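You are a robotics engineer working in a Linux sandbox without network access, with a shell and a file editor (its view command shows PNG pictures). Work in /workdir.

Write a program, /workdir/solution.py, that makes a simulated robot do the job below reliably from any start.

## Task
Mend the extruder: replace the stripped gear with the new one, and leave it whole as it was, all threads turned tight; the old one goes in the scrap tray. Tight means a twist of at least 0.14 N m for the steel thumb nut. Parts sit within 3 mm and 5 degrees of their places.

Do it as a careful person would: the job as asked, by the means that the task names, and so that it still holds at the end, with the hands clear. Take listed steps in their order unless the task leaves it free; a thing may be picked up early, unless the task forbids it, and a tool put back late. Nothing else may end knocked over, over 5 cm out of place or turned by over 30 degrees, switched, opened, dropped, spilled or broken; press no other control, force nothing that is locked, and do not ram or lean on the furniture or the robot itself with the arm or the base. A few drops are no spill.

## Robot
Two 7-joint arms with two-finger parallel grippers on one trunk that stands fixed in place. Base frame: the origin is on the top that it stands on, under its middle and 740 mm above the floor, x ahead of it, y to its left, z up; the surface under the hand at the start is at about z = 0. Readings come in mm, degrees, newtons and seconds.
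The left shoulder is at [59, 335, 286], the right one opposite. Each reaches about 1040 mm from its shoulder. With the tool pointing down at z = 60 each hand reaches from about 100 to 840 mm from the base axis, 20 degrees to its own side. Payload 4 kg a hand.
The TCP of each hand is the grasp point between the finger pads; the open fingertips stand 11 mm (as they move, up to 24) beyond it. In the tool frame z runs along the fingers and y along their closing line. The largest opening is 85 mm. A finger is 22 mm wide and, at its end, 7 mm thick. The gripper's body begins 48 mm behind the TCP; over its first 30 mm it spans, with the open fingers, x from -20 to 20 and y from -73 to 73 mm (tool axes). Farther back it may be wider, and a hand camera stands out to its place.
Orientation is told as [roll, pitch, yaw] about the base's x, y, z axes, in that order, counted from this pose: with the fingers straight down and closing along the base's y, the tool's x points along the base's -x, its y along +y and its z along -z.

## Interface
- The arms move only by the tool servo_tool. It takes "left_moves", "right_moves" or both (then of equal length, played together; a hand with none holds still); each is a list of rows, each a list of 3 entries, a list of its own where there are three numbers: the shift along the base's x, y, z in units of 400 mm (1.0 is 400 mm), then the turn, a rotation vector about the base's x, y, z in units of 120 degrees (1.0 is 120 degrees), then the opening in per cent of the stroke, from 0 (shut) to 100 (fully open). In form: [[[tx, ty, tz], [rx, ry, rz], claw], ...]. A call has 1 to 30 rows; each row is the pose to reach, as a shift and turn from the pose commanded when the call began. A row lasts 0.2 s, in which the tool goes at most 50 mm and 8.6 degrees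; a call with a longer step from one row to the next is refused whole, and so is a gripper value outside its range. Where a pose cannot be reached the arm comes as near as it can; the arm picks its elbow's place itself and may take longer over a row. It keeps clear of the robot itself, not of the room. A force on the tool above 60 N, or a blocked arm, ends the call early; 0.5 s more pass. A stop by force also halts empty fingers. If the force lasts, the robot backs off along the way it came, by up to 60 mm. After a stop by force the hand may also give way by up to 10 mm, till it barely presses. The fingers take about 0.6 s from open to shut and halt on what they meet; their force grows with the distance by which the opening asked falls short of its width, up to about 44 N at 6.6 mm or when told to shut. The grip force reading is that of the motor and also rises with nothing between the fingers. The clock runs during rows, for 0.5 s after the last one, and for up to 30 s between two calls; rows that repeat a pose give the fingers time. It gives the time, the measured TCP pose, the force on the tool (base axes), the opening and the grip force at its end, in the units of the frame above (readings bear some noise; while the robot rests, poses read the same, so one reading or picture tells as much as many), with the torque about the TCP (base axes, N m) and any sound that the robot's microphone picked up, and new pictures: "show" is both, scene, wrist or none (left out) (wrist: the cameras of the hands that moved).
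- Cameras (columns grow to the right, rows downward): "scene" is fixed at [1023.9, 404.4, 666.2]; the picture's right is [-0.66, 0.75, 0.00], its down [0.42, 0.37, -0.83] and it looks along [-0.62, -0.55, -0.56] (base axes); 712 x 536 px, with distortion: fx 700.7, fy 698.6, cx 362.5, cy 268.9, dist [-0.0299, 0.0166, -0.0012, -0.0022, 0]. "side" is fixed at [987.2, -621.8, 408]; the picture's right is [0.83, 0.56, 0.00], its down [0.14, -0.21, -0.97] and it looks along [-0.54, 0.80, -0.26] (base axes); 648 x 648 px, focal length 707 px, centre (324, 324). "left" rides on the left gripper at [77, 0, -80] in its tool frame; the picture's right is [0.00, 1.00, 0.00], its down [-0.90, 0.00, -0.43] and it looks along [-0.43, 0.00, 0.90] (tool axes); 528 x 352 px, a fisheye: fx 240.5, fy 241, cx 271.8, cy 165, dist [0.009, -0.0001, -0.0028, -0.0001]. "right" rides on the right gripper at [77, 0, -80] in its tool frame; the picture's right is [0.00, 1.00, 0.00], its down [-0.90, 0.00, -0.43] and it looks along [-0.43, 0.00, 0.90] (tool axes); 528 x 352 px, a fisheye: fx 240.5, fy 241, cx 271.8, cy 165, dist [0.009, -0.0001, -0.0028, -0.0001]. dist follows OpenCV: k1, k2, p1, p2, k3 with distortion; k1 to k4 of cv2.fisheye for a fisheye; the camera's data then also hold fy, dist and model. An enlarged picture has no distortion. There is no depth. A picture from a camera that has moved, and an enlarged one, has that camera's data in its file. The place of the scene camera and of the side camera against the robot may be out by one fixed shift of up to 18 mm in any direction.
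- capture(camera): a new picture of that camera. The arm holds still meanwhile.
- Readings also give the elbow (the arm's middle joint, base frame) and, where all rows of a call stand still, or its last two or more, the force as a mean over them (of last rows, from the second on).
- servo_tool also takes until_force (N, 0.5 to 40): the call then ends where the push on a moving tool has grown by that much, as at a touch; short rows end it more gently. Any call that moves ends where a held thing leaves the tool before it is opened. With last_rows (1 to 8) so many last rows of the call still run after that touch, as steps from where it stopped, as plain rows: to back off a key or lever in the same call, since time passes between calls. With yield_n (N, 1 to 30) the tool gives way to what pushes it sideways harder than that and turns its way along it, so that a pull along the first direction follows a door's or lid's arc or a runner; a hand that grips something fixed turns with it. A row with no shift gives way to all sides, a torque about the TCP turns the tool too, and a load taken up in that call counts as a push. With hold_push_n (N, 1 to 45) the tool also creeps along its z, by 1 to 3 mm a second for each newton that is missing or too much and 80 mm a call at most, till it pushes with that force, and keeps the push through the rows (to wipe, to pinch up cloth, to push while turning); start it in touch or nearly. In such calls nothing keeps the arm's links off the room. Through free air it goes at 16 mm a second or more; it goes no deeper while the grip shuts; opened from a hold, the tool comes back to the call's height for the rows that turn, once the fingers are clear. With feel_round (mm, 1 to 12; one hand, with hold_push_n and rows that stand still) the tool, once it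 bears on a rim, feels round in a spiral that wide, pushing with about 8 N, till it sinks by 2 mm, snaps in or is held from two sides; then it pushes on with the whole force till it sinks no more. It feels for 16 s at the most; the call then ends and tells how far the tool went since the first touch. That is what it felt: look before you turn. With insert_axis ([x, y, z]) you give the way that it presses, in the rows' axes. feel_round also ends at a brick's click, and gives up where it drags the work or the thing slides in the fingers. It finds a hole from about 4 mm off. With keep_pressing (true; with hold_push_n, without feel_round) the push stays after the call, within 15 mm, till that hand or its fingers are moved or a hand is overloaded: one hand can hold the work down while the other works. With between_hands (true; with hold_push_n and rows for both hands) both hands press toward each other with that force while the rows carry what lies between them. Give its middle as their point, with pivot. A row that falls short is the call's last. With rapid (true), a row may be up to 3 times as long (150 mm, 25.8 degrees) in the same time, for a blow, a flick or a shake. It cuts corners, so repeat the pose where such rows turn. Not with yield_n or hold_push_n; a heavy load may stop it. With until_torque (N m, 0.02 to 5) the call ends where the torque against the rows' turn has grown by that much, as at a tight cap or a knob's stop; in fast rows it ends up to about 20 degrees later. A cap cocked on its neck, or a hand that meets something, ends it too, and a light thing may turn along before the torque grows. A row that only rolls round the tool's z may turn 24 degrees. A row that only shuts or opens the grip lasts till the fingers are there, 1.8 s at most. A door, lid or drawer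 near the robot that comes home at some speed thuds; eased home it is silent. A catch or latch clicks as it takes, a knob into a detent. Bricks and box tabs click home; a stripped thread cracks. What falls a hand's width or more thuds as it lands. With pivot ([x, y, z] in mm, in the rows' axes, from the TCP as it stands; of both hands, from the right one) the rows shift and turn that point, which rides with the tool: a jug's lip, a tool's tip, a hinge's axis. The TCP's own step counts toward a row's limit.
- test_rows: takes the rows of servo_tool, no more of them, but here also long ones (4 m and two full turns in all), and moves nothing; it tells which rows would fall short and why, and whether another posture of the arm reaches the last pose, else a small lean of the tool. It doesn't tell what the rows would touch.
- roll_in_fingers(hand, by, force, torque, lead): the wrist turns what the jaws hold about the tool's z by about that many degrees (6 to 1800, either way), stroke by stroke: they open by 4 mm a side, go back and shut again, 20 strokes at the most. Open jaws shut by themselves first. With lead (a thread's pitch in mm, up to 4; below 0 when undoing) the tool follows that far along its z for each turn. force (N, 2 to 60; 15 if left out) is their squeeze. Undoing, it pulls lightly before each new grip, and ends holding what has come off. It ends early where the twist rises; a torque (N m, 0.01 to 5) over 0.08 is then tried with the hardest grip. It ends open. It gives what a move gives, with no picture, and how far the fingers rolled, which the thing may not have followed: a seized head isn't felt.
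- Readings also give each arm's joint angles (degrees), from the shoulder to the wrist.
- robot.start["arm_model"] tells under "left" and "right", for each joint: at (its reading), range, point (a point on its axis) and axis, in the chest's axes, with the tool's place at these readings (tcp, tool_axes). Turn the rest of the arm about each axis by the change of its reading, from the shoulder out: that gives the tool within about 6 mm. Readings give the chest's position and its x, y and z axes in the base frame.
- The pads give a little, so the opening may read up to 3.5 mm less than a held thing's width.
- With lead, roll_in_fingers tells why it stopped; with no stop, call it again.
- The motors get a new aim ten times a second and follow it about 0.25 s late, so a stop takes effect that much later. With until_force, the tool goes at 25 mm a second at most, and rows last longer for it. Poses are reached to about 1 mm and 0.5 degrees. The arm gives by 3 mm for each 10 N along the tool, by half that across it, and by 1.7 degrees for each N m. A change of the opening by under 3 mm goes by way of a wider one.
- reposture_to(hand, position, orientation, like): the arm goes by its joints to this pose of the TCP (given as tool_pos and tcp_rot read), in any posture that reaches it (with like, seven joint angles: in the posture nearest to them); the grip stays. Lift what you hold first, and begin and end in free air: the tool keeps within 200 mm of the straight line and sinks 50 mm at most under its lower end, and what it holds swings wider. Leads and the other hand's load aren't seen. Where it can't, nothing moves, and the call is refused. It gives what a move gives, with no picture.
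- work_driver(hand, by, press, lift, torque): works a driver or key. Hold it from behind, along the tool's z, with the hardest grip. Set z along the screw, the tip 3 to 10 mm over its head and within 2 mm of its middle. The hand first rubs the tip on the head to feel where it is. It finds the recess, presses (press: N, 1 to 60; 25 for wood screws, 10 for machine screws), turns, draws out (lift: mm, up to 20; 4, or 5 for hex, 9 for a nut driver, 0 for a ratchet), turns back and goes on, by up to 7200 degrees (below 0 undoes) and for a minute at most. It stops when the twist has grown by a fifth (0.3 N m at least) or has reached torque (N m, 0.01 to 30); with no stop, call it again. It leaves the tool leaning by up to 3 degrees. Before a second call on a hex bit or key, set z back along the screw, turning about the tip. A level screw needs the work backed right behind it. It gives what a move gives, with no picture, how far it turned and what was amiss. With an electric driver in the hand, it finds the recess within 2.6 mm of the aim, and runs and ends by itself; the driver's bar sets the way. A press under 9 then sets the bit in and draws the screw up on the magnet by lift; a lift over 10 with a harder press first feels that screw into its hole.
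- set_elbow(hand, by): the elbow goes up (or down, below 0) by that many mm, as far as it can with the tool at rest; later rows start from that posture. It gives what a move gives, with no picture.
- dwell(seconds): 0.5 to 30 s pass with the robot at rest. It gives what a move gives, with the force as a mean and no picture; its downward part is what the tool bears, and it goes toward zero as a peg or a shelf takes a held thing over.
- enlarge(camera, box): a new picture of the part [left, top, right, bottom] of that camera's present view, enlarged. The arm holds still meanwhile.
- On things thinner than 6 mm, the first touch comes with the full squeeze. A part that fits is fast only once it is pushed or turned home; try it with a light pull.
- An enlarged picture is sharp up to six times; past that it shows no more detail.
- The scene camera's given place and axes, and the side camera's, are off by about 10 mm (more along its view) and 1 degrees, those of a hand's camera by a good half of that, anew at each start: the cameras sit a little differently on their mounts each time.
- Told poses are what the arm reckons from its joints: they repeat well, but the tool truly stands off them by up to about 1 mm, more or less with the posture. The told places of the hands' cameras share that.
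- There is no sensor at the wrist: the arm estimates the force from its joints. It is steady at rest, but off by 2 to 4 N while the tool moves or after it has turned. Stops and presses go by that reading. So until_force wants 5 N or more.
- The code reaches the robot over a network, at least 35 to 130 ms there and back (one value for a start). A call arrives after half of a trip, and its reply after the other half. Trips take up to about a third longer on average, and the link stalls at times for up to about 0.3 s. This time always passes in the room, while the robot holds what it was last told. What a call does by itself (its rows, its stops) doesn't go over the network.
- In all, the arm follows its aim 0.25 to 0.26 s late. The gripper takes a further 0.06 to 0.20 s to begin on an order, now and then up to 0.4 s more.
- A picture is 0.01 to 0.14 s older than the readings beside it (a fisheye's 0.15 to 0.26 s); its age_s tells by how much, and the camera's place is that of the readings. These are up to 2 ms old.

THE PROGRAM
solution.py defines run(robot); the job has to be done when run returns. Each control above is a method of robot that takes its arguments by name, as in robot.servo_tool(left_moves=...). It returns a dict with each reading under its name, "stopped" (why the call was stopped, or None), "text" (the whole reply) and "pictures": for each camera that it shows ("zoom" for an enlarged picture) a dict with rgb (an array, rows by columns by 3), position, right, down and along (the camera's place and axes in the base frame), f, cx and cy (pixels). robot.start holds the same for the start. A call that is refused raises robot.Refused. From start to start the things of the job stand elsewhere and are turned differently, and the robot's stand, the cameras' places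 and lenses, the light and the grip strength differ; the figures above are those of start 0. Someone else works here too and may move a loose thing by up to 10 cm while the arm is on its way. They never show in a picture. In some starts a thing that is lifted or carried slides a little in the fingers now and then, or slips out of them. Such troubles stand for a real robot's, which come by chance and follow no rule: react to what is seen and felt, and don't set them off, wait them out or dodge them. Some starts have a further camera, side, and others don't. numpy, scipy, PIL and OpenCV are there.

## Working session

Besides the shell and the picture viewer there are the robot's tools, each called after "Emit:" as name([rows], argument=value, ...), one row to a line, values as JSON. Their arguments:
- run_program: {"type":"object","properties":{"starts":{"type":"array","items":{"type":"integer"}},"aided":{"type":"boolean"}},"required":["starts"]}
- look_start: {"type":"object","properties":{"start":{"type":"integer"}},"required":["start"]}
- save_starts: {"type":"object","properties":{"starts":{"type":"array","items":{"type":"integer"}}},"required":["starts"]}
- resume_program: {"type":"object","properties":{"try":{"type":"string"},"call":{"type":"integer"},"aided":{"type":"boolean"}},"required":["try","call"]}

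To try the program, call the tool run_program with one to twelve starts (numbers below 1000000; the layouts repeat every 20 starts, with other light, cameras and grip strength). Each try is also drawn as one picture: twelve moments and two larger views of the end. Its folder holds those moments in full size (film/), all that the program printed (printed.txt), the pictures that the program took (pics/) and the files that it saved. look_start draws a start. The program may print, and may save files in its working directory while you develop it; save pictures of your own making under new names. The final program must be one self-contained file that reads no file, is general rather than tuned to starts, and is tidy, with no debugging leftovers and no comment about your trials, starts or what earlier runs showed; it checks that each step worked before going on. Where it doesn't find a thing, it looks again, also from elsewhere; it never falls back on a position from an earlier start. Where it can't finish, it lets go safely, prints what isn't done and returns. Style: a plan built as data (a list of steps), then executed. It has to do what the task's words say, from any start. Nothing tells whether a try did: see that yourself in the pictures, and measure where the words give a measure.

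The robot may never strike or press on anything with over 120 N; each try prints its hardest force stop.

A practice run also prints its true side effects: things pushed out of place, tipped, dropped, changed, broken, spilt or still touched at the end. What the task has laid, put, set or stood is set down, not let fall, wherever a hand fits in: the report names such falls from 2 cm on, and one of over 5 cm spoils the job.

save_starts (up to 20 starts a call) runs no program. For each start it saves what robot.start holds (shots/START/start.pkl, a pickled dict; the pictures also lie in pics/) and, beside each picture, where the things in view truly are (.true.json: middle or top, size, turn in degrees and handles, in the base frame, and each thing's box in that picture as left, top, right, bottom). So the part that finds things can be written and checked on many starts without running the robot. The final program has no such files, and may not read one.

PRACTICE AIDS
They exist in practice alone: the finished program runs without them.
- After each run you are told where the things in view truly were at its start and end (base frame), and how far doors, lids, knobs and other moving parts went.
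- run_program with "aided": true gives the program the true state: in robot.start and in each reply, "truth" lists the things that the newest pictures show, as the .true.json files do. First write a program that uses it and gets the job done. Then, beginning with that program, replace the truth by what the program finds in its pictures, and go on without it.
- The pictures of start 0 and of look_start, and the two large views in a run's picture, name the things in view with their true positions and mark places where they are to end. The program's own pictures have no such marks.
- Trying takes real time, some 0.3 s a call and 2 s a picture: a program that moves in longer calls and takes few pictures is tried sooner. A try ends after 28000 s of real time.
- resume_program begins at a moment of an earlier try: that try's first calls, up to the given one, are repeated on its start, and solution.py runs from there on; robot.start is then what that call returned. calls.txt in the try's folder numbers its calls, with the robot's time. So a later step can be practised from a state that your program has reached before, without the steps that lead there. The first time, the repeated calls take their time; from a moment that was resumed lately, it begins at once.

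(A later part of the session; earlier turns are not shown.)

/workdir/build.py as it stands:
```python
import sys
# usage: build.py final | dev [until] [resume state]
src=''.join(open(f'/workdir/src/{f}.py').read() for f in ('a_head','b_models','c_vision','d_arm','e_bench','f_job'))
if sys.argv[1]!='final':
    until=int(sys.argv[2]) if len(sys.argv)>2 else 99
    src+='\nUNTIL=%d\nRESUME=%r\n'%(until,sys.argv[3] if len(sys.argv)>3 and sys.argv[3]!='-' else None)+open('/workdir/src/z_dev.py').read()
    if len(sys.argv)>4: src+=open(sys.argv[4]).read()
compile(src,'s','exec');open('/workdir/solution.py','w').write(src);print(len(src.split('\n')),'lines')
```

View /workdir/pics/a.png

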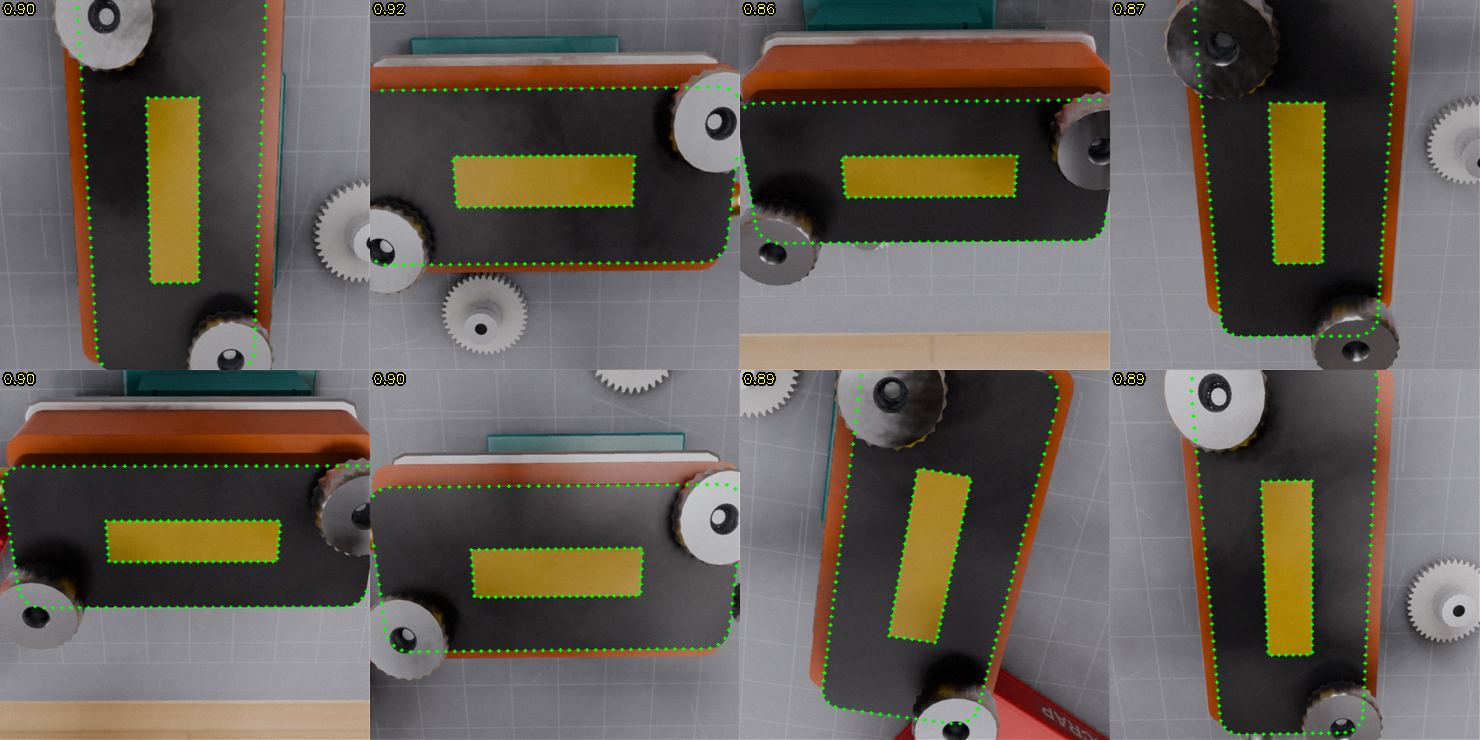

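```bash
cd /workdir && python build.py final && python lint.py; cp solution.py final_v6.py; rm -rf src_v6; cp -r src src_v6; diff final_v5.py final_v6.py
```

```text
1570 lines
unused def run
[] []
1328c1328
<         if error > 0.6:
---
>         if error > 1.4:
```

Emit:
run_program(starts=[136,137,138,139,140,141,142,143,144,145,146,147])

```text
start 136: the program ran to its end; ended at 27 s after 23 calls; force stops 0; side effects: none; picture: runs/047_start136/film.png
truly, at the start (base frame, mm): new gear middle [540.0, -25.0, 18.0], turned 93.0 degrees; gear housing middle [540.0, -151.0, 66.0], turned 90.0 degrees; housing cover middle [540.0, -150.0, 81.0], turned 90.0 degrees; steel thumb nut middle [554.0, -189.0, 92.0], turned 90.0 degrees; steel thumb nut middle [526.0, -111.0, 92.0], turned 90.0 degrees; scrap tray top [435.0, -146.0, 13.0], turned -76.0 degrees; extruder leaflet middle [266.0, -169.0, 133.0], turned 92.0 degrees; extruder motor middle [540.0, -150.0, 53.0], turned 90.0 degrees; yellow patch plug middle [438.0, -528.0, 14.0], turned 90.0 degrees; extruder project board middle [540.0, -150.0, 25.0], turned 90.0 degrees; scrap tray middle [435.0, -146.0, 20.0], turned -76.0 degrees; yellow patch lead middle [305.0, -528.0, 12.0]; blue t-shirt middle [323.0, 323.0, 34.0], its own corners (two of the hem, then the upper outer ends) [[323.0, 392.0, 2.0], [323.0, 336.0, 1.0], [230.0, 295.0, 1.0], [405.0, 382.0, 5.0]], the middle of its top edge [318.0, 232.0, 2.0], 21% lying open; yellow patch plug middle [172.0, -528.0, 14.0], turned 90.0 degrees; patch lead board middle [305.0, -628.0, 5.0], turned 90.0 degrees
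truly, at the end (base frame, mm): new gear middle [540.0, -25.0, 18.0], turned 93.0 degrees; gear housing middle [540.0, -151.0, 66.0], turned 90.0 degrees; housing cover middle [540.0, -150.0, 81.0], turned 90.0 degrees; steel thumb nut middle [554.0, -189.0, 92.0], turned 90.0 degrees; steel thumb nut middle [526.0, -111.0, 92.0], turned 90.0 degrees; scrap tray top [435.0, -146.0, 13.0], turned -76.0 degrees; extruder motor middle [540.0, -150.0, 53.0], turned 90.0 degrees; extruder project board middle [540.0, -150.0, 25.0], turned 90.0 degrees; scrap tray middle [435.0, -146.0, 20.0], turned -76.0 degrees; blue t-shirt middle [323.0, 323.0, 34.0], its own corners (two of the hem, then the upper outer ends) [[323.0, 392.0, 2.0], [323.0, 336.0, 1.0], [230.0, 295.0, 1.0], [405.0, 382.0, 5.0]], the middle of its top edge [318.0, 232.0, 2.0], 21% lying open; extruder leaflet middle [266.0, -169.0, 133.0], turned 92.0 degrees
find the extruder: a move was cut short (out of reach)
find the extruder: a move was cut short (out of reach)
find the extruder: a move was cut short (out of reach)
find the extruder: a move was cut short (out of reach)
find the extruder: a move was cut short (out of reach)
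Not done: find the extruder; find the scrap tray; find the new gear; undo the first thumb nut; undo the second thumb nut; take off the cover; take off the gear housing; put the stripped gear in the scrap tray; fit the new gear; put the gear housing back; put the cover back; screw the second thumb nut tight; screw the first thumb nut tight; see that the stripped gear is still in the scrap tray; bring the hand clear

start 137: the program ran to its end; ended at 909 s after 403 calls; force stops 0; side effects: none; picture: runs/047_start137/film.png
truly, at the start (base frame, mm): new gear middle [643.0, -241.0, 14.0], turned -144.0 degrees; gear housing middle [490.0, -51.0, 66.0], turned 90.0 degrees; housing cover middle [490.0, -50.0, 81.0], turned 90.0 degrees; steel thumb nut middle [504.0, -89.0, 92.0], turned 90.0 degrees; steel thumb nut middle [476.0, -11.0, 92.0], turned 90.0 degrees; scrap tray top [415.0, 115.0, 13.0], turned 90.0 degrees; yellow patch plug middle [388.0, -428.0, 14.0], turned 90.0 degrees; scrap tray middle [415.0, 115.0, 20.0], turned 90.0 degrees; extruder leaflet middle [209.0, -51.0, 133.0], turned 97.0 degrees; extruder motor middle [490.0, -50.0, 53.0], turned 90.0 degrees; yellow patch lead middle [255.0, -428.0, 12.0]; extruder project board middle [490.0, -50.0, 25.0], turned 90.0 degrees; patch lead board middle [255.0, -528.0, 5.0], turned 90.0 degrees; yellow patch plug middle [122.0, -428.0, 14.0], turned 90.0 degrees
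truly, at the end (base frame, mm): new gear middle [491.0, -38.0, 66.0], turned 124.0 degrees; gear housing middle [491.0, -51.0, 66.0], turned 90.0 degrees; housing cover middle [491.0, -51.0, 81.0], turned 89.0 degrees; steel thumb nut middle [504.0, -89.0, 92.0], turned 75.0 degrees; steel thumb nut middle [477.0, -11.0, 92.0], turned 73.0 degrees; stripped gear middle [421.0, 104.0, 22.0], turned 29.0 degrees; scrap tray top [415.0, 115.0, 13.0], turned 90.0 degrees; extruder motor middle [491.0, -50.0, 53.0], turned 90.0 degrees; extruder project board middle [490.0, -50.0, 25.0], turned 90.0 degrees; extruder leaflet middle [209.0, -51.0, 133.0], turned 97.0 degrees; blue t-shirt middle [273.0, 423.0, 34.0], its own corners (two of the hem, then the upper outer ends) [[274.0, 492.0, 2.0], [273.0, 436.0, 1.0], [180.0, 395.0, 1.0], [355.0, 482.0, 5.0]], the middle of its top edge [268.0, 332.0, 2.0], 21% lying open; scrap tray middle [415.0, 115.0, 20.0], turned 90.0 degrees; yellow patch plug middle [388.0, -428.0, 14.0], turned 90.0 degrees; yellow patch lead middle [255.0, -428.0, 12.0]
The extruder is mended.

start 138: the program ran to its end; ended at 917 s after 398 calls; force stops 0; side effects: none; picture: runs/047_start138/film.png
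truly, at the start (base frame, mm): new gear middle [689.0, -32.0, 18.0], turned -1.0 degrees; gear housing middle [590.0, -51.0, 66.0], turned 90.0 degrees; housing cover middle [590.0, -50.0, 81.0], turned 90.0 degrees; steel thumb nut middle [604.0, -89.0, 92.0], turned 90.0 degrees; steel thumb nut middle [576.0, -11.0, 92.0], turned 90.0 degrees; scrap tray top [569.0, 86.0, 13.0], turned 9.0 degrees; extruder leaflet middle [296.0, -58.0, 133.0], turned 82.0 degrees; extruder motor middle [590.0, -50.0, 53.0], turned 90.0 degrees; extruder project board middle [590.0, -50.0, 25.0], turned 90.0 degrees; yellow patch plug middle [488.0, -428.0, 14.0], turned 90.0 degrees; yellow patch lead middle [355.0, -428.0, 12.0]; scrap tray middle [569.0, 86.0, 20.0], turned 9.0 degrees; blue t-shirt middle [373.0, 423.0, 34.0], its own corners (two of the hem, then the upper outer ends) [[373.0, 492.0, 2.0], [373.0, 436.0, 1.0], [279.0, 396.0, 1.0], [455.0, 483.0, 5.0]], the middle of its top edge [368.0, 332.0, 2.0], 21% lying open; yellow patch plug middle [222.0, -428.0, 14.0], turned 90.0 degrees
truly, at the end (base frame, mm): new gear middle [589.0, -39.0, 66.0], turned -2.0 degrees; gear housing middle [591.0, -51.0, 66.0], turned 90.0 degrees; housing cover middle [591.0, -50.0, 81.0], turned 90.0 degrees; steel thumb nut middle [604.0, -89.0, 92.0], turned 85.0 degrees; steel thumb nut middle [575.0, -11.0, 92.0], turned 87.0 degrees; stripped gear middle [570.0, 83.0, 22.0], turned 89.0 degrees; scrap tray top [569.0, 86.0, 13.0], turned 9.0 degrees; extruder motor middle [590.0, -50.0, 53.0], turned 90.0 degrees; extruder project board middle [590.0, -50.0, 25.0], turned 90.0 degrees; scrap tray middle [569.0, 86.0, 20.0], turned 9.0 degrees; extruder leaflet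 middle [296.0, -58.0, 133.0], turned 82.0 degrees; blue t-shirt middle [373.0, 423.0, 34.0], its own corners (two of the hem, then the upper outer ends) [[373.0, 492.0, 2.0], [373.0, 436.0, 1.0], [279.0, 396.0, 1.0], [455.0, 483.0, 5.0]], the middle of its top edge [368.0, 332.0, 2.0], 21% lying open; yellow patch plug middle [488.0, -428.0, 14.0], turned 90.0 degrees; yellow patch lead middle [355.0, -428.0, 12.0]
screw the second thumb nut tight: a move was cut short (stopped in row 7 (right hand): the held thing left the tool; the commanded pose is now the measured one)
The extruder is mended.

start 139: the program ran to its end; ended at 886 s after 382 calls; force stops 0; side effects: none; picture: runs/047_start139/film.png
truly, at the start (base frame, mm): new gear middle [645.0, -192.0, 18.0], turned -89.0 degrees; gear housing middle [540.0, -1.0, 66.0], turned 90.0 degrees; housing cover middle [540.0, 0.0, 81.0], turned 90.0 degrees; steel thumb nut middle [554.0, -39.0, 92.0], turned 90.0 degrees; steel thumb nut middle [526.0, 39.0, 92.0], turned 90.0 degrees; scrap tray top [465.0, 165.0, 13.0], turned 90.0 degrees; scrap tray middle [465.0, 165.0, 20.0], turned 90.0 degrees; yellow patch plug middle [438.0, -378.0, 14.0], turned 90.0 degrees; extruder leaflet middle [263.0, -9.0, 133.0], turned 93.0 degrees; extruder motor middle [540.0, 0.0, 53.0], turned 90.0 degrees; yellow patch lead middle [305.0, -378.0, 12.0]; extruder project board middle [540.0, 0.0, 25.0], turned 90.0 degrees; yellow patch plug middle [172.0, -378.0, 14.0], turned 90.0 degrees; patch lead board middle [305.0, -478.0, 5.0], turned 90.0 degrees
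truly, at the end (base frame, mm): new gear middle [540.0, 12.0, 66.0], turned -82.0 degrees; gear housing middle [541.0, -1.0, 66.0], turned 90.0 degrees; housing cover middle [541.0, 0.0, 81.0], turned 90.0 degrees; steel thumb nut middle [554.0, -39.0, 92.0], turned 71.0 degrees; steel thumb nut middle [526.0, 39.0, 92.0], turned 71.0 degrees; stripped gear middle [471.0, 154.0, 22.0], turned 179.0 degrees; scrap tray top [465.0, 165.0, 13.0], turned 90.0 degrees; extruder motor middle [540.0, 0.0, 53.0], turned 90.0 degrees; extruder project board middle [540.0, 0.0, 25.0], turned 90.0 degrees; extruder leaflet middle [263.0, -9.0, 133.0], turned 93.0 degrees; blue t-shirt middle [323.0, 473.0, 34.0], its own corners (two of the hem, then the upper outer ends) [[323.0, 542.0, 2.0], [323.0, 486.0, 1.0], [229.0, 446.0, 1.0], [405.0, 533.0, 5.0]], the middle of its top edge [318.0, 382.0, 2.0], 21% lying open; scrap tray middle [465.0, 165.0, 20.0], turned 90.0 degrees; yellow patch plug middle [438.0, -378.0, 14.0], turned 90.0 degrees; yellow patch lead middle [305.0, -378.0, 12.0]
The extruder is mended.

start 140: the program ran to its end; ended at 841 s after 359 calls; force stops 0; side effects: none; picture: runs/047_start140/film.png
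truly, at the start (base frame, mm): new gear middle [606.0, 15.0, 18.0], turned -72.0 degrees; gear housing middle [540.0, -1.0, 66.0], turned 90.0 degrees; housing cover middle [540.0, 0.0, 81.0], turned 90.0 degrees; steel thumb nut middle [554.0, -39.0, 92.0], turned 90.0 degrees; steel thumb nut middle [526.0, 39.0, 92.0], turned 90.0 degrees; scrap tray top [432.0, 20.0, 13.0], turned 66.0 degrees; extruder motor middle [540.0, 0.0, 53.0], turned 90.0 degrees; extruder leaflet middle [246.0, 30.0, 133.0], turned 86.0 degrees; scrap tray middle [432.0, 20.0, 20.0], turned 66.0 degrees; extruder project board middle [540.0, 0.0, 25.0], turned 90.0 degrees; yellow patch plug middle [438.0, -378.0, 14.0], turned 90.0 degrees; yellow patch lead middle [305.0, -378.0, 12.0]; blue t-shirt middle [323.0, 473.0, 34.0], its own corners (two of the hem, then the upper outer ends) [[324.0, 542.0, 2.0], [323.0, 486.0, 1.0], [230.0, 445.0, 1.0], [405.0, 532.0, 5.0]], the middle of its top edge [318.0, 382.0, 2.0], 21% lying open
truly, at the end (base frame, mm): new gear middle [540.0, 12.0, 66.0], turned 1.0 degrees; gear housing middle [540.0, -1.0, 66.0], turned 89.0 degrees; housing cover middle [540.0, 1.0, 81.0], turned 90.0 degrees; steel thumb nut middle [554.0, -39.0, 92.0], turned 82.0 degrees; steel thumb nut middle [526.0, 39.0, 92.0], turned 82.0 degrees; stripped gear middle [439.0, 20.0, 22.0], turned 133.0 degrees; scrap tray top [432.0, 20.0, 13.0], turned 66.0 degrees; extruder motor middle [540.0, 0.0, 53.0], turned 90.0 degrees; extruder project board middle [540.0, 0.0, 25.0], turned 90.0 degrees; scrap tray middle [432.0, 20.0, 20.0], turned 66.0 degrees; blue t-shirt middle [323.0, 473.0, 34.0], its own corners (two of the hem, then the upper outer ends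) [[324.0, 542.0, 2.0], [323.0, 486.0, 1.0], [230.0, 445.0, 1.0], [405.0, 532.0, 5.0]], the middle of its top edge [318.0, 382.0, 2.0], 21% lying open; extruder leaflet middle [246.0, 30.0, 133.0], turned 86.0 degrees; yellow patch plug middle [438.0, -378.0, 14.0], turned 90.0 degrees; yellow patch lead middle [305.0, -378.0, 12.0]
The extruder is mended.

start 141: the program ran to its end; ended at 854 s after 367 calls; force stops 0; side effects: none; picture: runs/047_start141/film.png
truly, at the start (base frame, mm): new gear middle [667.0, -77.0, 18.0], turned -143.0 degrees; gear housing middle [590.0, -51.0, 66.0], turned 90.0 degrees; housing cover middle [590.0, -50.0, 81.0], turned 90.0 degrees; steel thumb nut middle [604.0, -89.0, 92.0], turned 90.0 degrees; steel thumb nut middle [576.0, -11.0, 92.0], turned 90.0 degrees; scrap tray top [515.0, 115.0, 13.0], turned 90.0 degrees; yellow patch plug middle [488.0, -428.0, 14.0], turned 90.0 degrees; scrap tray middle [515.0, 115.0, 20.0], turned 90.0 degrees; extruder leaflet middle [301.0, -55.0, 133.0], turned 91.0 degrees; extruder motor middle [590.0, -50.0, 53.0], turned 90.0 degrees; yellow patch lead middle [355.0, -428.0, 12.0]; extruder project board middle [590.0, -50.0, 25.0], turned 90.0 degrees; blue t-shirt middle [373.0, 423.0, 34.0], its own corners (two of the hem, then the upper outer ends) [[374.0, 492.0, 2.0], [373.0, 436.0, 1.0], [280.0, 395.0, 1.0], [455.0, 482.0, 5.0]], the middle of its top edge [368.0, 332.0, 2.0], 21% lying open; patch lead board middle [355.0, -528.0, 5.0], turned 90.0 degrees; yellow patch plug middle [222.0, -428.0, 14.0], turned 90.0 degrees
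truly, at the end (base frame, mm): new gear middle [590.0, -38.0, 66.0], turned 162.0 degrees; gear housing middle [590.0, -52.0, 66.0], turned 90.0 degrees; housing cover middle [590.0, -50.0, 81.0], turned 90.0 degrees; steel thumb nut middle [604.0, -89.0, 92.0], turned 81.0 degrees; steel thumb nut middle [576.0, -11.0, 92.0], turned 81.0 degrees; stripped gear middle [521.0, 104.0, 22.0], turned 179.0 degrees; scrap tray top [515.0, 115.0, 13.0], turned 90.0 degrees; extruder motor middle [590.0, -50.0, 53.0], turned 90.0 degrees; extruder project board middle [590.0, -50.0, 25.0], turned 90.0 degrees; extruder leaflet middle [301.0, -55.0, 133.0], turned 91.0 degrees; blue t-shirt middle [373.0, 423.0, 34.0], its own corners (two of the hem, then the upper outer ends) [[374.0, 492.0, 2.0], [373.0, 436.0, 1.0], [280.0, 395.0, 1.0], [455.0, 482.0, 5.0]], the middle of its top edge [368.0, 332.0, 2.0], 21% lying open; scrap tray middle [515.0, 115.0, 20.0], turned 90.0 degrees; yellow patch plug middle [488.0, -428.0, 14.0], turned 90.0 degrees; yellow patch lead middle [355.0, -428.0, 12.0]
The extruder is mended.

start 142: the program ran to its end; ended at 900 s after 375 calls; force stops 0; side effects: none; picture: runs/047_start142/film.png
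truly, at the start (base frame, mm): new gear middle [553.0, -64.0, 18.0], turned -76.0 degrees; gear housing middle [590.0, 49.0, 66.0], turned 90.0 degrees; housing cover middle [590.0, 50.0, 81.0], turned 90.0 degrees; steel thumb nut middle [604.0, 11.0, 92.0], turned 90.0 degrees; steel thumb nut middle [576.0, 89.0, 92.0], turned 90.0 degrees; scrap tray top [515.0, 215.0, 13.0], turned 90.0 degrees; extruder leaflet middle [300.0, 13.0, 133.0], turned 80.0 degrees; extruder motor middle [590.0, 50.0, 53.0], turned 90.0 degrees; scrap tray middle [515.0, 215.0, 20.0], turned 90.0 degrees; yellow patch plug middle [488.0, -328.0, 14.0], turned 90.0 degrees; yellow patch lead middle [355.0, -328.0, 12.0]; extruder project board middle [590.0, 50.0, 25.0], turned 90.0 degrees; blue t-shirt middle [373.0, 523.0, 34.0], its own corners (two of the hem, then the upper outer ends) [[374.0, 592.0, 2.0], [373.0, 536.0, 1.0], [280.0, 495.0, 1.0], [455.0, 582.0, 5.0]], the middle of its top edge [368.0, 432.0, 2.0], 21% lying open; yellow patch plug middle [222.0, -328.0, 14.0], turned 90.0 degrees; patch lead board middle [355.0, -428.0, 5.0], turned 90.0 degrees
truly, at the end (base frame, mm): new gear middle [590.0, 62.0, 66.0], turned -71.0 degrees; gear housing middle [591.0, 49.0, 66.0], turned 89.0 degrees; housing cover middle [591.0, 49.0, 81.0], turned 90.0 degrees; steel thumb nut middle [604.0, 11.0, 92.0], turned 85.0 degrees; steel thumb nut middle [576.0, 89.0, 92.0], turned 82.0 degrees; stripped gear middle [519.0, 202.0, 22.0], turned 136.0 degrees; scrap tray top [515.0, 215.0, 13.0], turned 90.0 degrees; extruder motor middle [590.0, 50.0, 53.0], turned 90.0 degrees; extruder project board middle [590.0, 50.0, 25.0], turned 90.0 degrees; extruder leaflet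 middle [300.0, 13.0, 133.0], turned 80.0 degrees; scrap tray middle [515.0, 215.0, 20.0], turned 90.0 degrees; blue t-shirt middle [373.0, 523.0, 34.0], its own corners (two of the hem, then the upper outer ends) [[374.0, 592.0, 2.0], [373.0, 536.0, 1.0], [280.0, 495.0, 1.0], [455.0, 582.0, 5.0]], the middle of its top edge [368.0, 432.0, 2.0], 21% lying open; yellow patch plug middle [488.0, -328.0, 14.0], turned 90.0 degrees; yellow patch lead middle [355.0, -328.0, 12.0]
The extruder is mended.

start 143: the program ran to its end; ended at 909 s after 403 calls; force stops 0; side effects: none; picture: runs/047_start143/film.png
truly, at the start (base frame, mm): new gear middle [697.0, -70.0, 14.0], turned 88.0 degrees; gear housing middle [540.0, 49.0, 66.0], turned 90.0 degrees; housing cover middle [540.0, 50.0, 81.0], turned 90.0 degrees; steel thumb nut middle [554.0, 11.0, 92.0], turned 90.0 degrees; steel thumb nut middle [526.0, 89.0, 92.0], turned 90.0 degrees; scrap tray top [515.0, 185.0, 13.0], turned 104.0 degrees; extruder leaflet middle [262.0, 21.0, 133.0], turned 88.0 degrees; scrap tray middle [515.0, 185.0, 20.0], turned 104.0 degrees; extruder motor middle [540.0, 50.0, 53.0], turned 90.0 degrees; extruder project board middle [540.0, 50.0, 25.0], turned 90.0 degrees; yellow patch lead middle [305.0, -328.0, 12.0]; yellow patch plug middle [438.0, -328.0, 14.0], turned 90.0 degrees; blue t-shirt middle [323.0, 523.0, 34.0], its own corners (two of the hem, then the upper outer ends) [[323.0, 592.0, 2.0], [323.0, 536.0, 1.0], [229.0, 496.0, 1.0], [405.0, 583.0, 5.0]], the middle of its top edge [318.0, 432.0, 2.0], 21% lying open
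truly, at the end (base frame, mm): new gear middle [541.0, 62.0, 66.0], turned 89.0 degrees; gear housing middle [541.0, 49.0, 66.0], turned 90.0 degrees; housing cover middle [540.0, 51.0, 82.0], turned 90.0 degrees; steel thumb nut middle [550.0, -120.0, 16.0], turned 123.0 degrees; steel thumb nut middle [610.0, -131.0, 17.0], turned 133.0 degrees; stripped gear middle [517.0, 174.0, 22.0], turned 62.0 degrees; scrap tray top [515.0, 185.0, 13.0], turned 104.0 degrees; extruder motor middle [540.0, 50.0, 53.0], turned 90.0 degrees; extruder project board middle [540.0, 50.0, 25.0], turned 90.0 degrees; yellow patch plug middle [438.0, -328.0, 14.0], turned 90.0 degrees; scrap tray middle [515.0, 185.0, 20.0], turned 104.0 degrees; blue t-shirt middle [323.0, 523.0, 34.0], its own corners (two of the hem, then the upper outer ends) [[323.0, 592.0, 2.0], [323.0, 536.0, 1.0], [229.0, 496.0, 1.0], [405.0, 583.0, 5.0]], the middle of its top edge [318.0, 432.0, 2.0], 21% lying open; extruder leaflet middle [262.0, 21.0, 133.0], turned 88.0 degrees; yellow patch lead middle [305.0, -328.0, 12.0]; patch lead board middle [305.0, -428.0, 5.0], turned 90.0 degrees
undo the second thumb nut: a move was cut short (stopped in row 6 (right hand): the held thing left the tool; the commanded pose is now the measured one)
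screw the second thumb nut tight: the second nut does not lie as it was seen
screw the second thumb nut tight: the second nut does not lie as it was seen
screw the second thumb nut tight: the second nut does not lie as it was seen
screw the second thumb nut tight: the second nut does not lie as it was seen
screw the second thumb nut tight: the second nut does not lie as it was seen
Not done: screw the second thumb nut tight; screw the first thumb nut tight; see that the stripped gear is still in the scrap tray; bring the hand clear

start 144: the program ran to its end; ended at 902 s after 388 calls; force stops 0; side effects: none; picture: runs/047_start144/film.png
truly, at the start (base frame, mm): new gear middle [607.0, -147.0, 18.0], turned 100.0 degrees; gear housing middle [540.0, -1.0, 66.0], turned 90.0 degrees; housing cover middle [540.0, 0.0, 81.0], turned 90.0 degrees; steel thumb nut middle [554.0, -39.0, 92.0], turned 90.0 degrees; steel thumb nut middle [526.0, 39.0, 92.0], turned 90.0 degrees; scrap tray top [524.0, 126.0, 13.0], turned -157.0 degrees; extruder leaflet middle [264.0, -6.0, 133.0], turned 88.0 degrees; extruder motor middle [540.0, 0.0, 53.0], turned 90.0 degrees; yellow patch plug middle [438.0, -378.0, 14.0], turned 90.0 degrees; scrap tray middle [524.0, 126.0, 20.0], turned -157.0 degrees; yellow patch lead middle [305.0, -378.0, 12.0]; extruder project board middle [540.0, 0.0, 25.0], turned 90.0 degrees
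truly, at the end (base frame, mm): new gear middle [540.0, 11.0, 66.0], turned 98.0 degrees; gear housing middle [541.0, -1.0, 66.0], turned 90.0 degrees; housing cover middle [541.0, -1.0, 81.0], turned 90.0 degrees; steel thumb nut middle [554.0, -39.0, 92.0], turned 74.0 degrees; steel thumb nut middle [526.0, 39.0, 92.0], turned 84.0 degrees; stripped gear middle [522.0, 122.0, 22.0], turned 89.0 degrees; scrap tray top [524.0, 126.0, 13.0], turned -157.0 degrees; extruder motor middle [540.0, 0.0, 53.0], turned 90.0 degrees; extruder project board middle [540.0, 0.0, 25.0], turned 90.0 degrees; scrap tray middle [524.0, 126.0, 20.0], turned -157.0 degrees; extruder leaflet middle [264.0, -6.0, 133.0], turned 88.0 degrees; blue t-shirt middle [323.0, 473.0, 34.0], its own corners (two of the hem, then the upper outer ends) [[323.0, 542.0, 2.0], [323.0, 486.0, 1.0], [229.0, 446.0, 1.0], [405.0, 533.0, 5.0]], the middle of its top edge [318.0, 382.0, 2.0], 21% lying open; yellow patch plug middle [438.0, -378.0, 14.0], turned 90.0 degrees; yellow patch lead middle [305.0, -378.0, 12.0]
The extruder is mended.

start 145: the program ran to its end; ended at 829 s after 360 calls; force stops 0; side effects: none; picture: runs/047_start145/film.png
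truly, at the start (base frame, mm): new gear middle [471.0, 6.0, 18.0], turned -167.0 degrees; gear housing middle [540.0, -1.0, 66.0], turned 90.0 degrees; housing cover middle [540.0, 0.0, 81.0], turned 90.0 degrees; steel thumb nut middle [554.0, -39.0, 92.0], turned 90.0 degrees; steel thumb nut middle [526.0, 39.0, 92.0], turned 90.0 degrees; scrap tray top [658.0, -44.0, 13.0], turned -61.0 degrees; extruder leaflet middle [256.0, 20.0, 133.0], turned 84.0 degrees; yellow patch plug middle [438.0, -378.0, 14.0], turned 90.0 degrees; extruder motor middle [540.0, 0.0, 53.0], turned 90.0 degrees; extruder project board middle [540.0, 0.0, 25.0], turned 90.0 degrees; yellow patch lead middle [305.0, -378.0, 12.0]; scrap tray middle [658.0, -44.0, 20.0], turned -61.0 degrees; patch lead board middle [305.0, -478.0, 5.0], turned 90.0 degrees; blue t-shirt middle [323.0, 473.0, 34.0], its own corners (two of the hem, then the upper outer ends) [[324.0, 542.0, 2.0], [323.0, 486.0, 1.0], [230.0, 445.0, 1.0], [405.0, 532.0, 5.0]], the middle of its top edge [318.0, 382.0, 2.0], 21% lying open
truly, at the end (base frame, mm): new gear middle [540.0, 12.0, 66.0], turned -97.0 degrees; gear housing middle [540.0, -1.0, 66.0], turned 90.0 degrees; housing cover middle [540.0, 0.0, 81.0], turned 90.0 degrees; steel thumb nut middle [554.0, -39.0, 92.0], turned 74.0 degrees; steel thumb nut middle [526.0, 39.0, 92.0], turned 79.0 degrees; stripped gear middle [648.0, -35.0, 22.0], turned 59.0 degrees; scrap tray top [658.0, -44.0, 13.0], turned -61.0 degrees; extruder motor middle [540.0, 0.0, 53.0], turned 90.0 degrees; extruder project board middle [540.0, 0.0, 25.0], turned 90.0 degrees; scrap tray middle [658.0, -44.0, 20.0], turned -61.0 degrees; extruder leaflet middle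 [256.0, 20.0, 133.0], turned 84.0 degrees; blue t-shirt middle [323.0, 473.0, 34.0], its own corners (two of the hem, then the upper outer ends) [[324.0, 542.0, 2.0], [323.0, 486.0, 1.0], [230.0, 445.0, 1.0], [405.0, 532.0, 5.0]], the middle of its top edge [318.0, 382.0, 2.0], 21% lying open; yellow patch plug middle [438.0, -378.0, 14.0], turned 90.0 degrees; yellow patch lead middle [305.0, -378.0, 12.0]
The extruder is mended.

start 146: the program ran to its end; ended at 832 s after 365 calls; force stops 0; side effects: none; picture: runs/047_start146/film.png
truly, at the start (base frame, mm): new gear middle [701.0, -129.0, 18.0], turned 16.0 degrees; gear housing middle [590.0, -51.0, 66.0], turned 90.0 degrees; housing cover middle [590.0, -50.0, 81.0], turned 90.0 degrees; steel thumb nut middle [604.0, -89.0, 92.0], turned 90.0 degrees; steel thumb nut middle [576.0, -11.0, 92.0], turned 90.0 degrees; scrap tray top [515.0, 115.0, 13.0], turned 90.0 degrees; extruder leaflet middle [302.0, -56.0, 133.0], turned 88.0 degrees; extruder motor middle [590.0, -50.0, 53.0], turned 90.0 degrees; scrap tray middle [515.0, 115.0, 20.0], turned 90.0 degrees; extruder project board middle [590.0, -50.0, 25.0], turned 90.0 degrees; yellow patch plug middle [488.0, -428.0, 14.0], turned 90.0 degrees; yellow patch lead middle [355.0, -428.0, 12.0]; blue t-shirt middle [373.0, 423.0, 34.0], its own corners (two of the hem, then the upper outer ends) [[373.0, 492.0, 2.0], [373.0, 436.0, 1.0], [279.0, 396.0, 1.0], [455.0, 483.0, 5.0]], the middle of its top edge [368.0, 332.0, 2.0], 21% lying open; yellow patch plug middle [222.0, -428.0, 14.0], turned 90.0 degrees
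truly, at the end (base frame, mm): new gear middle [590.0, -38.0, 66.0], turned 18.0 degrees; gear housing middle [590.0, -51.0, 66.0], turned 90.0 degrees; housing cover middle [590.0, -49.0, 81.0], turned 90.0 degrees; steel thumb nut middle [603.0, -89.0, 92.0], turned 69.0 degrees; steel thumb nut middle [576.0, -11.0, 92.0], turned 70.0 degrees; stripped gear middle [521.0, 104.0, 22.0], turned 29.0 degrees; scrap tray top [515.0, 115.0, 13.0], turned 90.0 degrees; extruder motor middle [590.0, -50.0, 53.0], turned 90.0 degrees; extruder project board middle [590.0, -50.0, 25.0], turned 90.0 degrees; extruder leaflet middle [302.0, -56.0, 133.0], turned 88.0 degrees; blue t-shirt middle [373.0, 423.0, 34.0], its own corners (two of the hem, then the upper outer ends) [[373.0, 492.0, 2.0], [373.0, 436.0, 1.0], [279.0, 396.0, 1.0], [455.0, 483.0, 5.0]], the middle of its top edge [368.0, 332.0, 2.0], 21% lying open; scrap tray middle [515.0, 115.0, 20.0], turned 90.0 degrees; yellow patch plug middle [488.0, -428.0, 14.0], turned 90.0 degrees; yellow patch lead middle [355.0, -428.0, 12.0]
The extruder is mended.

start 147: the program ran to its end; ended at 877 s after 392 calls; force stops 0; side effects: none; picture: runs/047_start147/film.png
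truly, at the start (base frame, mm): new gear middle [719.0, -56.0, 18.0], turned -149.0 degrees; gear housing middle [590.0, 49.0, 66.0], turned 90.0 degrees; housing cover middle [590.0, 50.0, 81.0], turned 90.0 degrees; steel thumb nut middle [604.0, 11.0, 92.0], turned 90.0 degrees; steel thumb nut middle [576.0, 89.0, 92.0], turned 90.0 degrees; scrap tray top [733.0, 35.0, 13.0], turned -84.0 degrees; extruder leaflet middle [294.0, 26.0, 133.0], turned 99.0 degrees; extruder motor middle [590.0, 50.0, 53.0], turned 90.0 degrees; yellow patch plug middle [488.0, -328.0, 14.0], turned 90.0 degrees; yellow patch lead middle [355.0, -328.0, 12.0]; extruder project board middle [590.0, 50.0, 25.0], turned 90.0 degrees; yellow patch plug middle [222.0, -328.0, 14.0], turned 90.0 degrees; patch lead board middle [355.0, -428.0, 5.0], turned 90.0 degrees; scrap tray middle [734.0, 35.0, 19.0], turned -84.0 degrees
truly, at the end (base frame, mm): new gear middle [590.0, 61.0, 66.0], turned -138.0 degrees; gear housing middle [590.0, 49.0, 66.0], turned 90.0 degrees; housing cover middle [590.0, 49.0, 81.0], turned 91.0 degrees; steel thumb nut middle [604.0, 11.0, 92.0], turned 83.0 degrees; steel thumb nut middle [576.0, 89.0, 92.0], turned 84.0 degrees; stripped gear middle [731.0, 38.0, 22.0], turned 15.0 degrees; scrap tray top [733.0, 35.0, 13.0], turned -84.0 degrees; extruder motor middle [590.0, 50.0, 53.0], turned 91.0 degrees; extruder project board middle [590.0, 50.0, 25.0], turned 90.0 degrees; scrap tray middle [734.0, 35.0, 19.0], turned -84.0 degrees; extruder leaflet middle [294.0, 26.0, 133.0], turned 99.0 degrees; blue t-shirt middle [373.0, 523.0, 34.0], its own corners (two of the hem, then the upper outer ends) [[374.0, 592.0, 2.0], [373.0, 536.0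, 1.0], [280.0, 495.0, 1.0], [455.0, 582.0, 5.0]], the middle of its top edge [368.0, 432.0, 2.0], 21% lying open; yellow patch plug middle [488.0, -328.0, 14.0], turned 90.0 degrees; yellow patch lead middle [355.0, -328.0, 12.0]
put the cover back: the cover does not lie as it was seen
The extruder is mended.
```

```bash
cd /workdir; cat runs/047_start136/calls.txt | tr '\n' ';'; python build.py dev 1; sed -n 1,104p src/e_bench.py
```

```text
1 1.1 s dwell;2 2.1 s dwell;3 3.3 s servo_tool;4 6.4 s servo_tool;5 8.1 s servo_tool;6 11.0 s servo_tool;7 11.7 s servo_tool;8 12.8 s servo_tool;9 14.0 s servo_tool;10 14.8 s servo_tool;11 15.6 s servo_tool;12 16.8 s servo_tool;13 17.9 s servo_tool;14 18.6 s servo_tool;15 19.4 s servo_tool;16 20.5 s servo_tool;17 21.6 s servo_tool;18 22.4 s servo_tool;19 23.1 s servo_tool;20 24.3 s servo_tool;21 25.4 s servo_tool;22 26.2 s servo_tool;23 26.9 s servo_tool;1645 lines
# ---------------------------------------------------------------- finding parts

SEEN = 0.4          # the least score of a part that is really there
SURE = 0.58         # a score that mere likenesses do not reach
LEVEL = np.array([1, 1, 0, 0, 0, 1])


def steel_wheel_shows(view, wheel, frame):
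    """Whether a standing wheel shows its outline, and a tread that is grey and glints."""
    tread = wheel.outline((wheel.low + wheel.high) / 2)[0]
    red, _, blue = view.colours(frame, tread[tread[:, 2] > 1.6 * wheel.half_x])
    outline = view.match(view.edges([wheel], frame), frame[None], max(1.0, 0.2 * view.scale(frame)), True)[0]
    return outline > 0.25 and np.ptp(red) > 0.42 * red.max() and np.mean(np.abs(red - blue) < 0.2 * (red + blue)) > 0.8


class Lookout:
    """What is known of the parts, and the ways to move over them and to find them."""

    def __init__(self, robot):
        self.robot = robot
        self.main, self.helper = Arm(robot, "right"), Arm(robot, "left")
        self.arm = self.main
        self.parts = list_parts()
        self.motor, self.tray = self.parts["motor"], self.parts["tray"]
        self.cruise_z = HIGH_Z
        self.held = None
        self.hold = None        # the held part's pose in the tool frame
        self.felt = []          # solids that were met where nothing had been seen

    # ---- where things are

    def seat_of(self, part):
        return self.motor.frame @ pose(part.seat)

    def on_posts(self, part, frame):
        """Whether a pose is anywhere along a part's posts."""
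        if part.seat is None or frame is None or self.motor.frame is None:
            return False
        return apart(frame, self.seat_of(part)) < 3 and part.seat[2] - 9 < frame[2, 3] < part.post_top + 3

    def seated(self, part):
        return (part is not self.held and part.lie is part.upright and self.on_posts(part, part.frame)
                and part.frame[2, 3] < part.seat[2] + 2.4 and tilt_of(part.frame) < 3)

    def deck(self):
        """The uppermost of cover, housing and motor that is built in, and the height of its face."""
        for name, height in (("cover", NUT_Z), ("housing", COVER_Z)):
            if self.seated(self.parts[name]) and not self.parts[name].fallen:
                return self.parts[name], height
        return self.motor, PLATE_Z

    def in_tray(self, frame):
        if self.tray.frame is None:
            return False
        x, y, z = (inverse(self.tray.frame) @ frame)[:3, 3]
        return abs(x) < 28 and abs(y) < 38 and z < TRAY_FLOOR + 5

    def others(self, part):
        return [other for other in self.parts.values() if other not in (part, self.held) and other.frame is not None]

    def solids(self, part, beneath=0.0):
        """The other parts' bodies, but for those that end below a height."""
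        return [(other.lie.body, other.frame) for other in self.others(part) if other.top()[2] > beneath]

    def leaflet(self):
        return [(LEAFLET_BODY, pose(self.motor.frame[:3, 3]))]

    def screens(self, part):
        """What may hide some of a part."""
        return [(other.lie.body, other.frame) for other in self.others(part) if self.seated(other)]

    def floors(self, part, frame):
        """The heights at which a part may rest near a pose."""
        if self.motor.frame is None or part is self.motor:
            return [part.seat[2]]
        if self.on_posts(part, frame):
            return [np.clip(part.frame[2, 3], NUT_Z, THREAD_START_Z) if part.is_a(NUT) else part.seat[2]]
        if part is not self.tray and self.in_tray(at_height(frame, 0)):
            return [self.tray.frame[2, 3] + TRAY_FLOOR]
        on_board = BOARD.distance((inverse(self.motor.frame) @ frame)[:3, 3])
        return [self.deck()[1]] + [BOARD_Z] * int(on_board < 12) + [0.0] * int(on_board > -3)

    # ---- moving about

    def load_points(self, opening):
        """Points on the hand and on what it holds, in the tool frame."""
        points = hand_points(opening)
        return np.vstack([points, apply(self.hold, hull(self.held.lie.body))]) if self.held else points

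    def raised(self, tool):
        """The pose lifted till the hand and its load clear the other things."""
        lowest = apply(tool, self.load_points(0))[:, 2].min()
        return shifted(tool, [0, 0, max(0.0, self.cruise_z - lowest)])

    def rise(self):
        goal = self.raised(self.arm.aim)
        if goal[2, 3] > self.arm.aim[2, 3] + 2:
            self.arm.move(goal, 25)

    def travel(self, tool):
        """Go over the other things to a place above a pose."""
        self.rise()
        self.arm.move(self.raised(tool))
```

Emit:
run_program(starts=[136], aided=true)

```text
start 136: the program ran to its end; ended at 27 s after 23 calls; force stops 0; side effects: none; picture: runs/048_start136/film.png
truly, at the start (base frame, mm): new gear middle [540.0, -25.0, 18.0], turned 93.0 degrees; gear housing middle [540.0, -151.0, 66.0], turned 90.0 degrees; housing cover middle [540.0, -150.0, 81.0], turned 90.0 degrees; steel thumb nut middle [554.0, -189.0, 92.0], turned 90.0 degrees; steel thumb nut middle [526.0, -111.0, 92.0], turned 90.0 degrees; scrap tray top [435.0, -146.0, 13.0], turned -76.0 degrees; extruder leaflet middle [266.0, -169.0, 133.0], turned 92.0 degrees; extruder motor middle [540.0, -150.0, 53.0], turned 90.0 degrees; yellow patch plug middle [438.0, -528.0, 14.0], turned 90.0 degrees; extruder project board middle [540.0, -150.0, 25.0], turned 90.0 degrees; scrap tray middle [435.0, -146.0, 20.0], turned -76.0 degrees; yellow patch lead middle [305.0, -528.0, 12.0]; blue t-shirt middle [323.0, 323.0, 34.0], its own corners (two of the hem, then the upper outer ends) [[323.0, 392.0, 2.0], [323.0, 336.0, 1.0], [230.0, 295.0, 1.0], [405.0, 382.0, 5.0]], the middle of its top edge [318.0, 232.0, 2.0], 21% lying open;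 yellow patch plug middle [172.0, -528.0, 14.0], turned 90.0 degrees; patch lead board middle [305.0, -628.0, 5.0], turned 90.0 degrees
truly, at the end (base frame, mm): new gear middle [540.0, -25.0, 18.0], turned 93.0 degrees; gear housing middle [540.0, -151.0, 66.0], turned 90.0 degrees; housing cover middle [540.0, -150.0, 81.0], turned 90.0 degrees; steel thumb nut middle [554.0, -189.0, 92.0], turned 90.0 degrees; steel thumb nut middle [526.0, -111.0, 92.0], turned 90.0 degrees; scrap tray top [435.0, -146.0, 13.0], turned -76.0 degrees; extruder motor middle [540.0, -150.0, 53.0], turned 90.0 degrees; extruder project board middle [540.0, -150.0, 25.0], turned 90.0 degrees; scrap tray middle [435.0, -146.0, 20.0], turned -76.0 degrees; blue t-shirt middle [323.0, 323.0, 34.0], its own corners (two of the hem, then the upper outer ends) [[323.0, 392.0, 2.0], [323.0, 336.0, 1.0], [230.0, 295.0, 1.0], [405.0, 382.0, 5.0]], the middle of its top edge [318.0, 232.0, 2.0], 21% lying open; extruder leaflet middle [266.0, -169.0, 133.0], turned 92.0 degrees
find the extruder: a move was cut short (out of reach)
find the extruder: a move was cut short (out of reach)
find the extruder: a move was cut short (out of reach)
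find the extruder: a move was cut short (out of reach)
find the extruder: a move was cut short (out of reach)
Not done from: find the extruder
```

```bash
cd /workdir; cp final_v6.py solution.py; head -16 runs/048_start136/log.txt | cut -c1-520; grep -n "def search" -A62 src/e_bench.py
```

```text
    . 1 dwell t1.1 [ 405.6 -362.2  343.1] [ 0.  -0.1 -0.1] F [ 0.1 -0.2  0.3] Tz -0.04 op 85.1 0.0 j [111 -36  75  96  35  94 143]  {'seconds': 0.5}  
    . 2 dwell t2.1 [ 405.4 -362.4  343. ] [ 0.  -0.1 -0.1] F [0.3 0.2 0.5] Tz -0.11 op 85.1 0.0 j [111 -36  75  96  35  94 143]  {'seconds': 0.5}  
STEP 0 find the extruder call 2 t 2.1 cpu 1
    . 3 servo t3.3 [537.1  82.7 294.8] [0.  0.1 0. ] F [ 0.3 -0.1 -0.6] Tz 0.02 op 85.1 0.0 j [ 13  35 -28  64  16  85 142] ('d', [0.0, 0.0, 0.0], 0)   
    . 4 servo t6.4 [329.7 430.3 380.2] [ 0.1  0.2 90.2] F [0.3 1.2 0.1] Tz -0.25 op 85.1 0.1 j [-23  -3  -2  96   0  87 111] ('d', [-207.1, 347.3, 85.2], 90)   
    . 5 servo t8.1 [ 405.5 -362.5  342.7] [  0.1  -0.3 -90.2] F [0.9 2.1 2.7] Tz 0.11 op 85.1 0.0 j [107 -13 100  96  13  82  82] ('d', [-0.0, 0.0, 0.0], -90)   
    . 6 servo t11.0 [540.1 -77.6 312. ] [  0.2   0.2 -90.2] F [0.7 1.5 1.6] Tz -0.08 op 85.1 0.1 j [175 -54  91  62  57 104  28] ('d', [154.4, 327.2, -35.9], 0)   
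    . 7 servo t11.7 [541.7 -77.1 312.3] [  0.1   0.1 -90.1] F [-0.5  1.7  1.2] Tz -0.26 op 85.1 0.1 j [176 -55  91  62  58 105  28] ('d', [19.9, 42.6, -4.8], 0)   
!! find the extruder: a move was cut short (out of reach)
    . 8 servo t12.8 [329.6 430.3 380.2] [ 0.1  0.2 90.2] F [0.5 0.1 0.8] Tz -0.22 op 85.1 0.0 j [-23  -3  -2  96   0  87 111] ('d', [0.0, 0.0, 0.0], 0)   
    . 9 servo t14.0 [330.  430.  379.9] [-0.3 -0.1 89.7] F [ 1.2 -0.7  1.2] Tz -0.2 op 85.1 0.0 j [-23  -4  -2  97   0  87 111] ('d', [0.4, -0.3, -0.2], 0)   
    . 10 servo t14.7 [542.5 -76.3 312.1] [  0.6   0.4 -90.6] F [0.  2.  1.9] Tz -0.09 op 85.1 0.1 j [175 -55  90  62  58 105  28] ('d', [18.3, 42.1, -5.1], 0)   
    . 11 servo t15.5 [544.3 -76.2 312.4] [  0.2   0.8 -90.6] F [0.7 1.2 1.3] Tz 0.02 op 85.1 0.0 j [175 -55  90  62  58 105  28] ('d', [17.5, 41.3, -4.9], 1)   
!! find the extruder: a move was cut short (out of reach)
    . 12 servo t16.6 [330.  430.  379.9] [-0.3 -0.1 89.7] F [ 1.2 -0.8  1. ] Tz -0.21 op 85.1 0.1 j [-23  -4  -2  97   0  87 111] ('d', [0.0, 0.0, 0.0], 0)   
    . 13 servo t17.8 [330.2 429.9 379.9] [ 0.4 -0.2 90.2] F [ 2.2 -0.4  0.2] Tz -0.23 op 85.1 0.1 j [-23  -3  -2  96   0  87 110] ('d', [0.0, 0.0, 0.1], 0)   
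226:    def search(self, part, stations):
227-        """Likenesses of a part, seen from (place, yaw) stations: sure ones at once, doubtful ones at the end."""
228-        doubtful = []
229-        for place, yaw in stations:
230-            self.stand_over(place, yaw, 35, 200)
231-            fit = self.spot(part, place)
232-            if fit.score > SURE:
233-                yield fit, yaw
234-            elif fit.score > 0.8 * SEEN:
235-                doubtful.append((fit, yaw))
236-        yield from sorted(doubtful, key=lambda pair: -pair[0].score)
237-
238-    def stations(self, part):
239-        """Where to search for a part, the likeliest places first."""
240-        floor = part.seat[2] if self.seated(part) and not part.fallen else BOARD_Z
241-        middle = at_height(self.motor.frame, floor)[:3, 3]
242-        stations = [(middle + [x, y, 0], yaw) for y in (0, 170, -170) for x, yaw in ((100, -180), (-70, 0))]
243-        if part.fallen:
244-            stations.insert(0, (at_height(self.motor.frame, self.deck()[1])[:3, 3], WORK_YAW))
245-        if part.frame is not None:
246-            stations = [(at_height(part.frame, floor)[:3, 3], yaw) for yaw in (WORK_YAW, WORK_YAW - 160)] + stations
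247-        return stations
248-
249-    def find(self, part):
250-        """Measure a part where it was last seen; if it is not there, search the board for it."""
251-        last, best = part.frame, Fit(None, 0.0)
252-        if last is not None and (not part.fallen or self.on_posts(part, last)):
253-            best = self.measure(part, Fit(last, 1.0, part.lie))
254-        if best.score < (SURE if part.fallen else SEEN):
255-            for fit, yaw in self.search(part, self.stations(part)):
256-                best = best_fit([best, self.measure(part, fit, yaw)])
257-                if best.score > 0.9 * SURE:
258-                    break
259-        if best.score < SEEN:
260-            part.fallen = not self.seated(part)
261-            raise Trouble(f"the {part.name} is not to be seen")
262-        part.lie, part.frame = best.lie, best.frame
263-        if last is not None and part.lie.period == 180 and abs(wrap(yaw_of(part.frame) - yaw_of(last))) > 90:
264-            part.frame = part.frame @ pose(yaw=180)
265-
266-
267-# ---------------------------------------------------------------- handling parts
268-
269-FINGER_ROOM = 13.0          # how much wider than a part the fingers open
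270-TOUCH = 6.0                 # in newtons
271-MEETING_Z = 330.0           # where one hand passes a part to the other
272-
273-
274-class Handler(Lookout):
275-    """The ways to pick up and put down any of the parts."""
276-
277-    def easiest(self, tools, opening, solids):
278-        """Of several poses for the hand, the number of the easiest one with room for it, or None."""
279-        points = hand_points(opening)
280-        costs = np.full(len(tools), np.inf)
281-        for number, tool in enumerate(tools):
282-            yaw, lean = self.arm.yaw_and_lean(tool)
283-            effort = abs(yaw - WORK_YAW) / 40 + np.linalg.norm(lean) / 2
284-            if effort - 10 < costs.min() and -280 < yaw < 5 and self.arm.reaches(self.raised(tool)):
285-                room = clearance(apply(tool, points), solids + self.leaflet())
286-                costs[number] = effort - min(room, 10) if room > 1 and np.linalg.norm(lean) < 42 else np.inf
287-        return None if np.isinf(costs.min()) else int(costs.argmin())
288-
```

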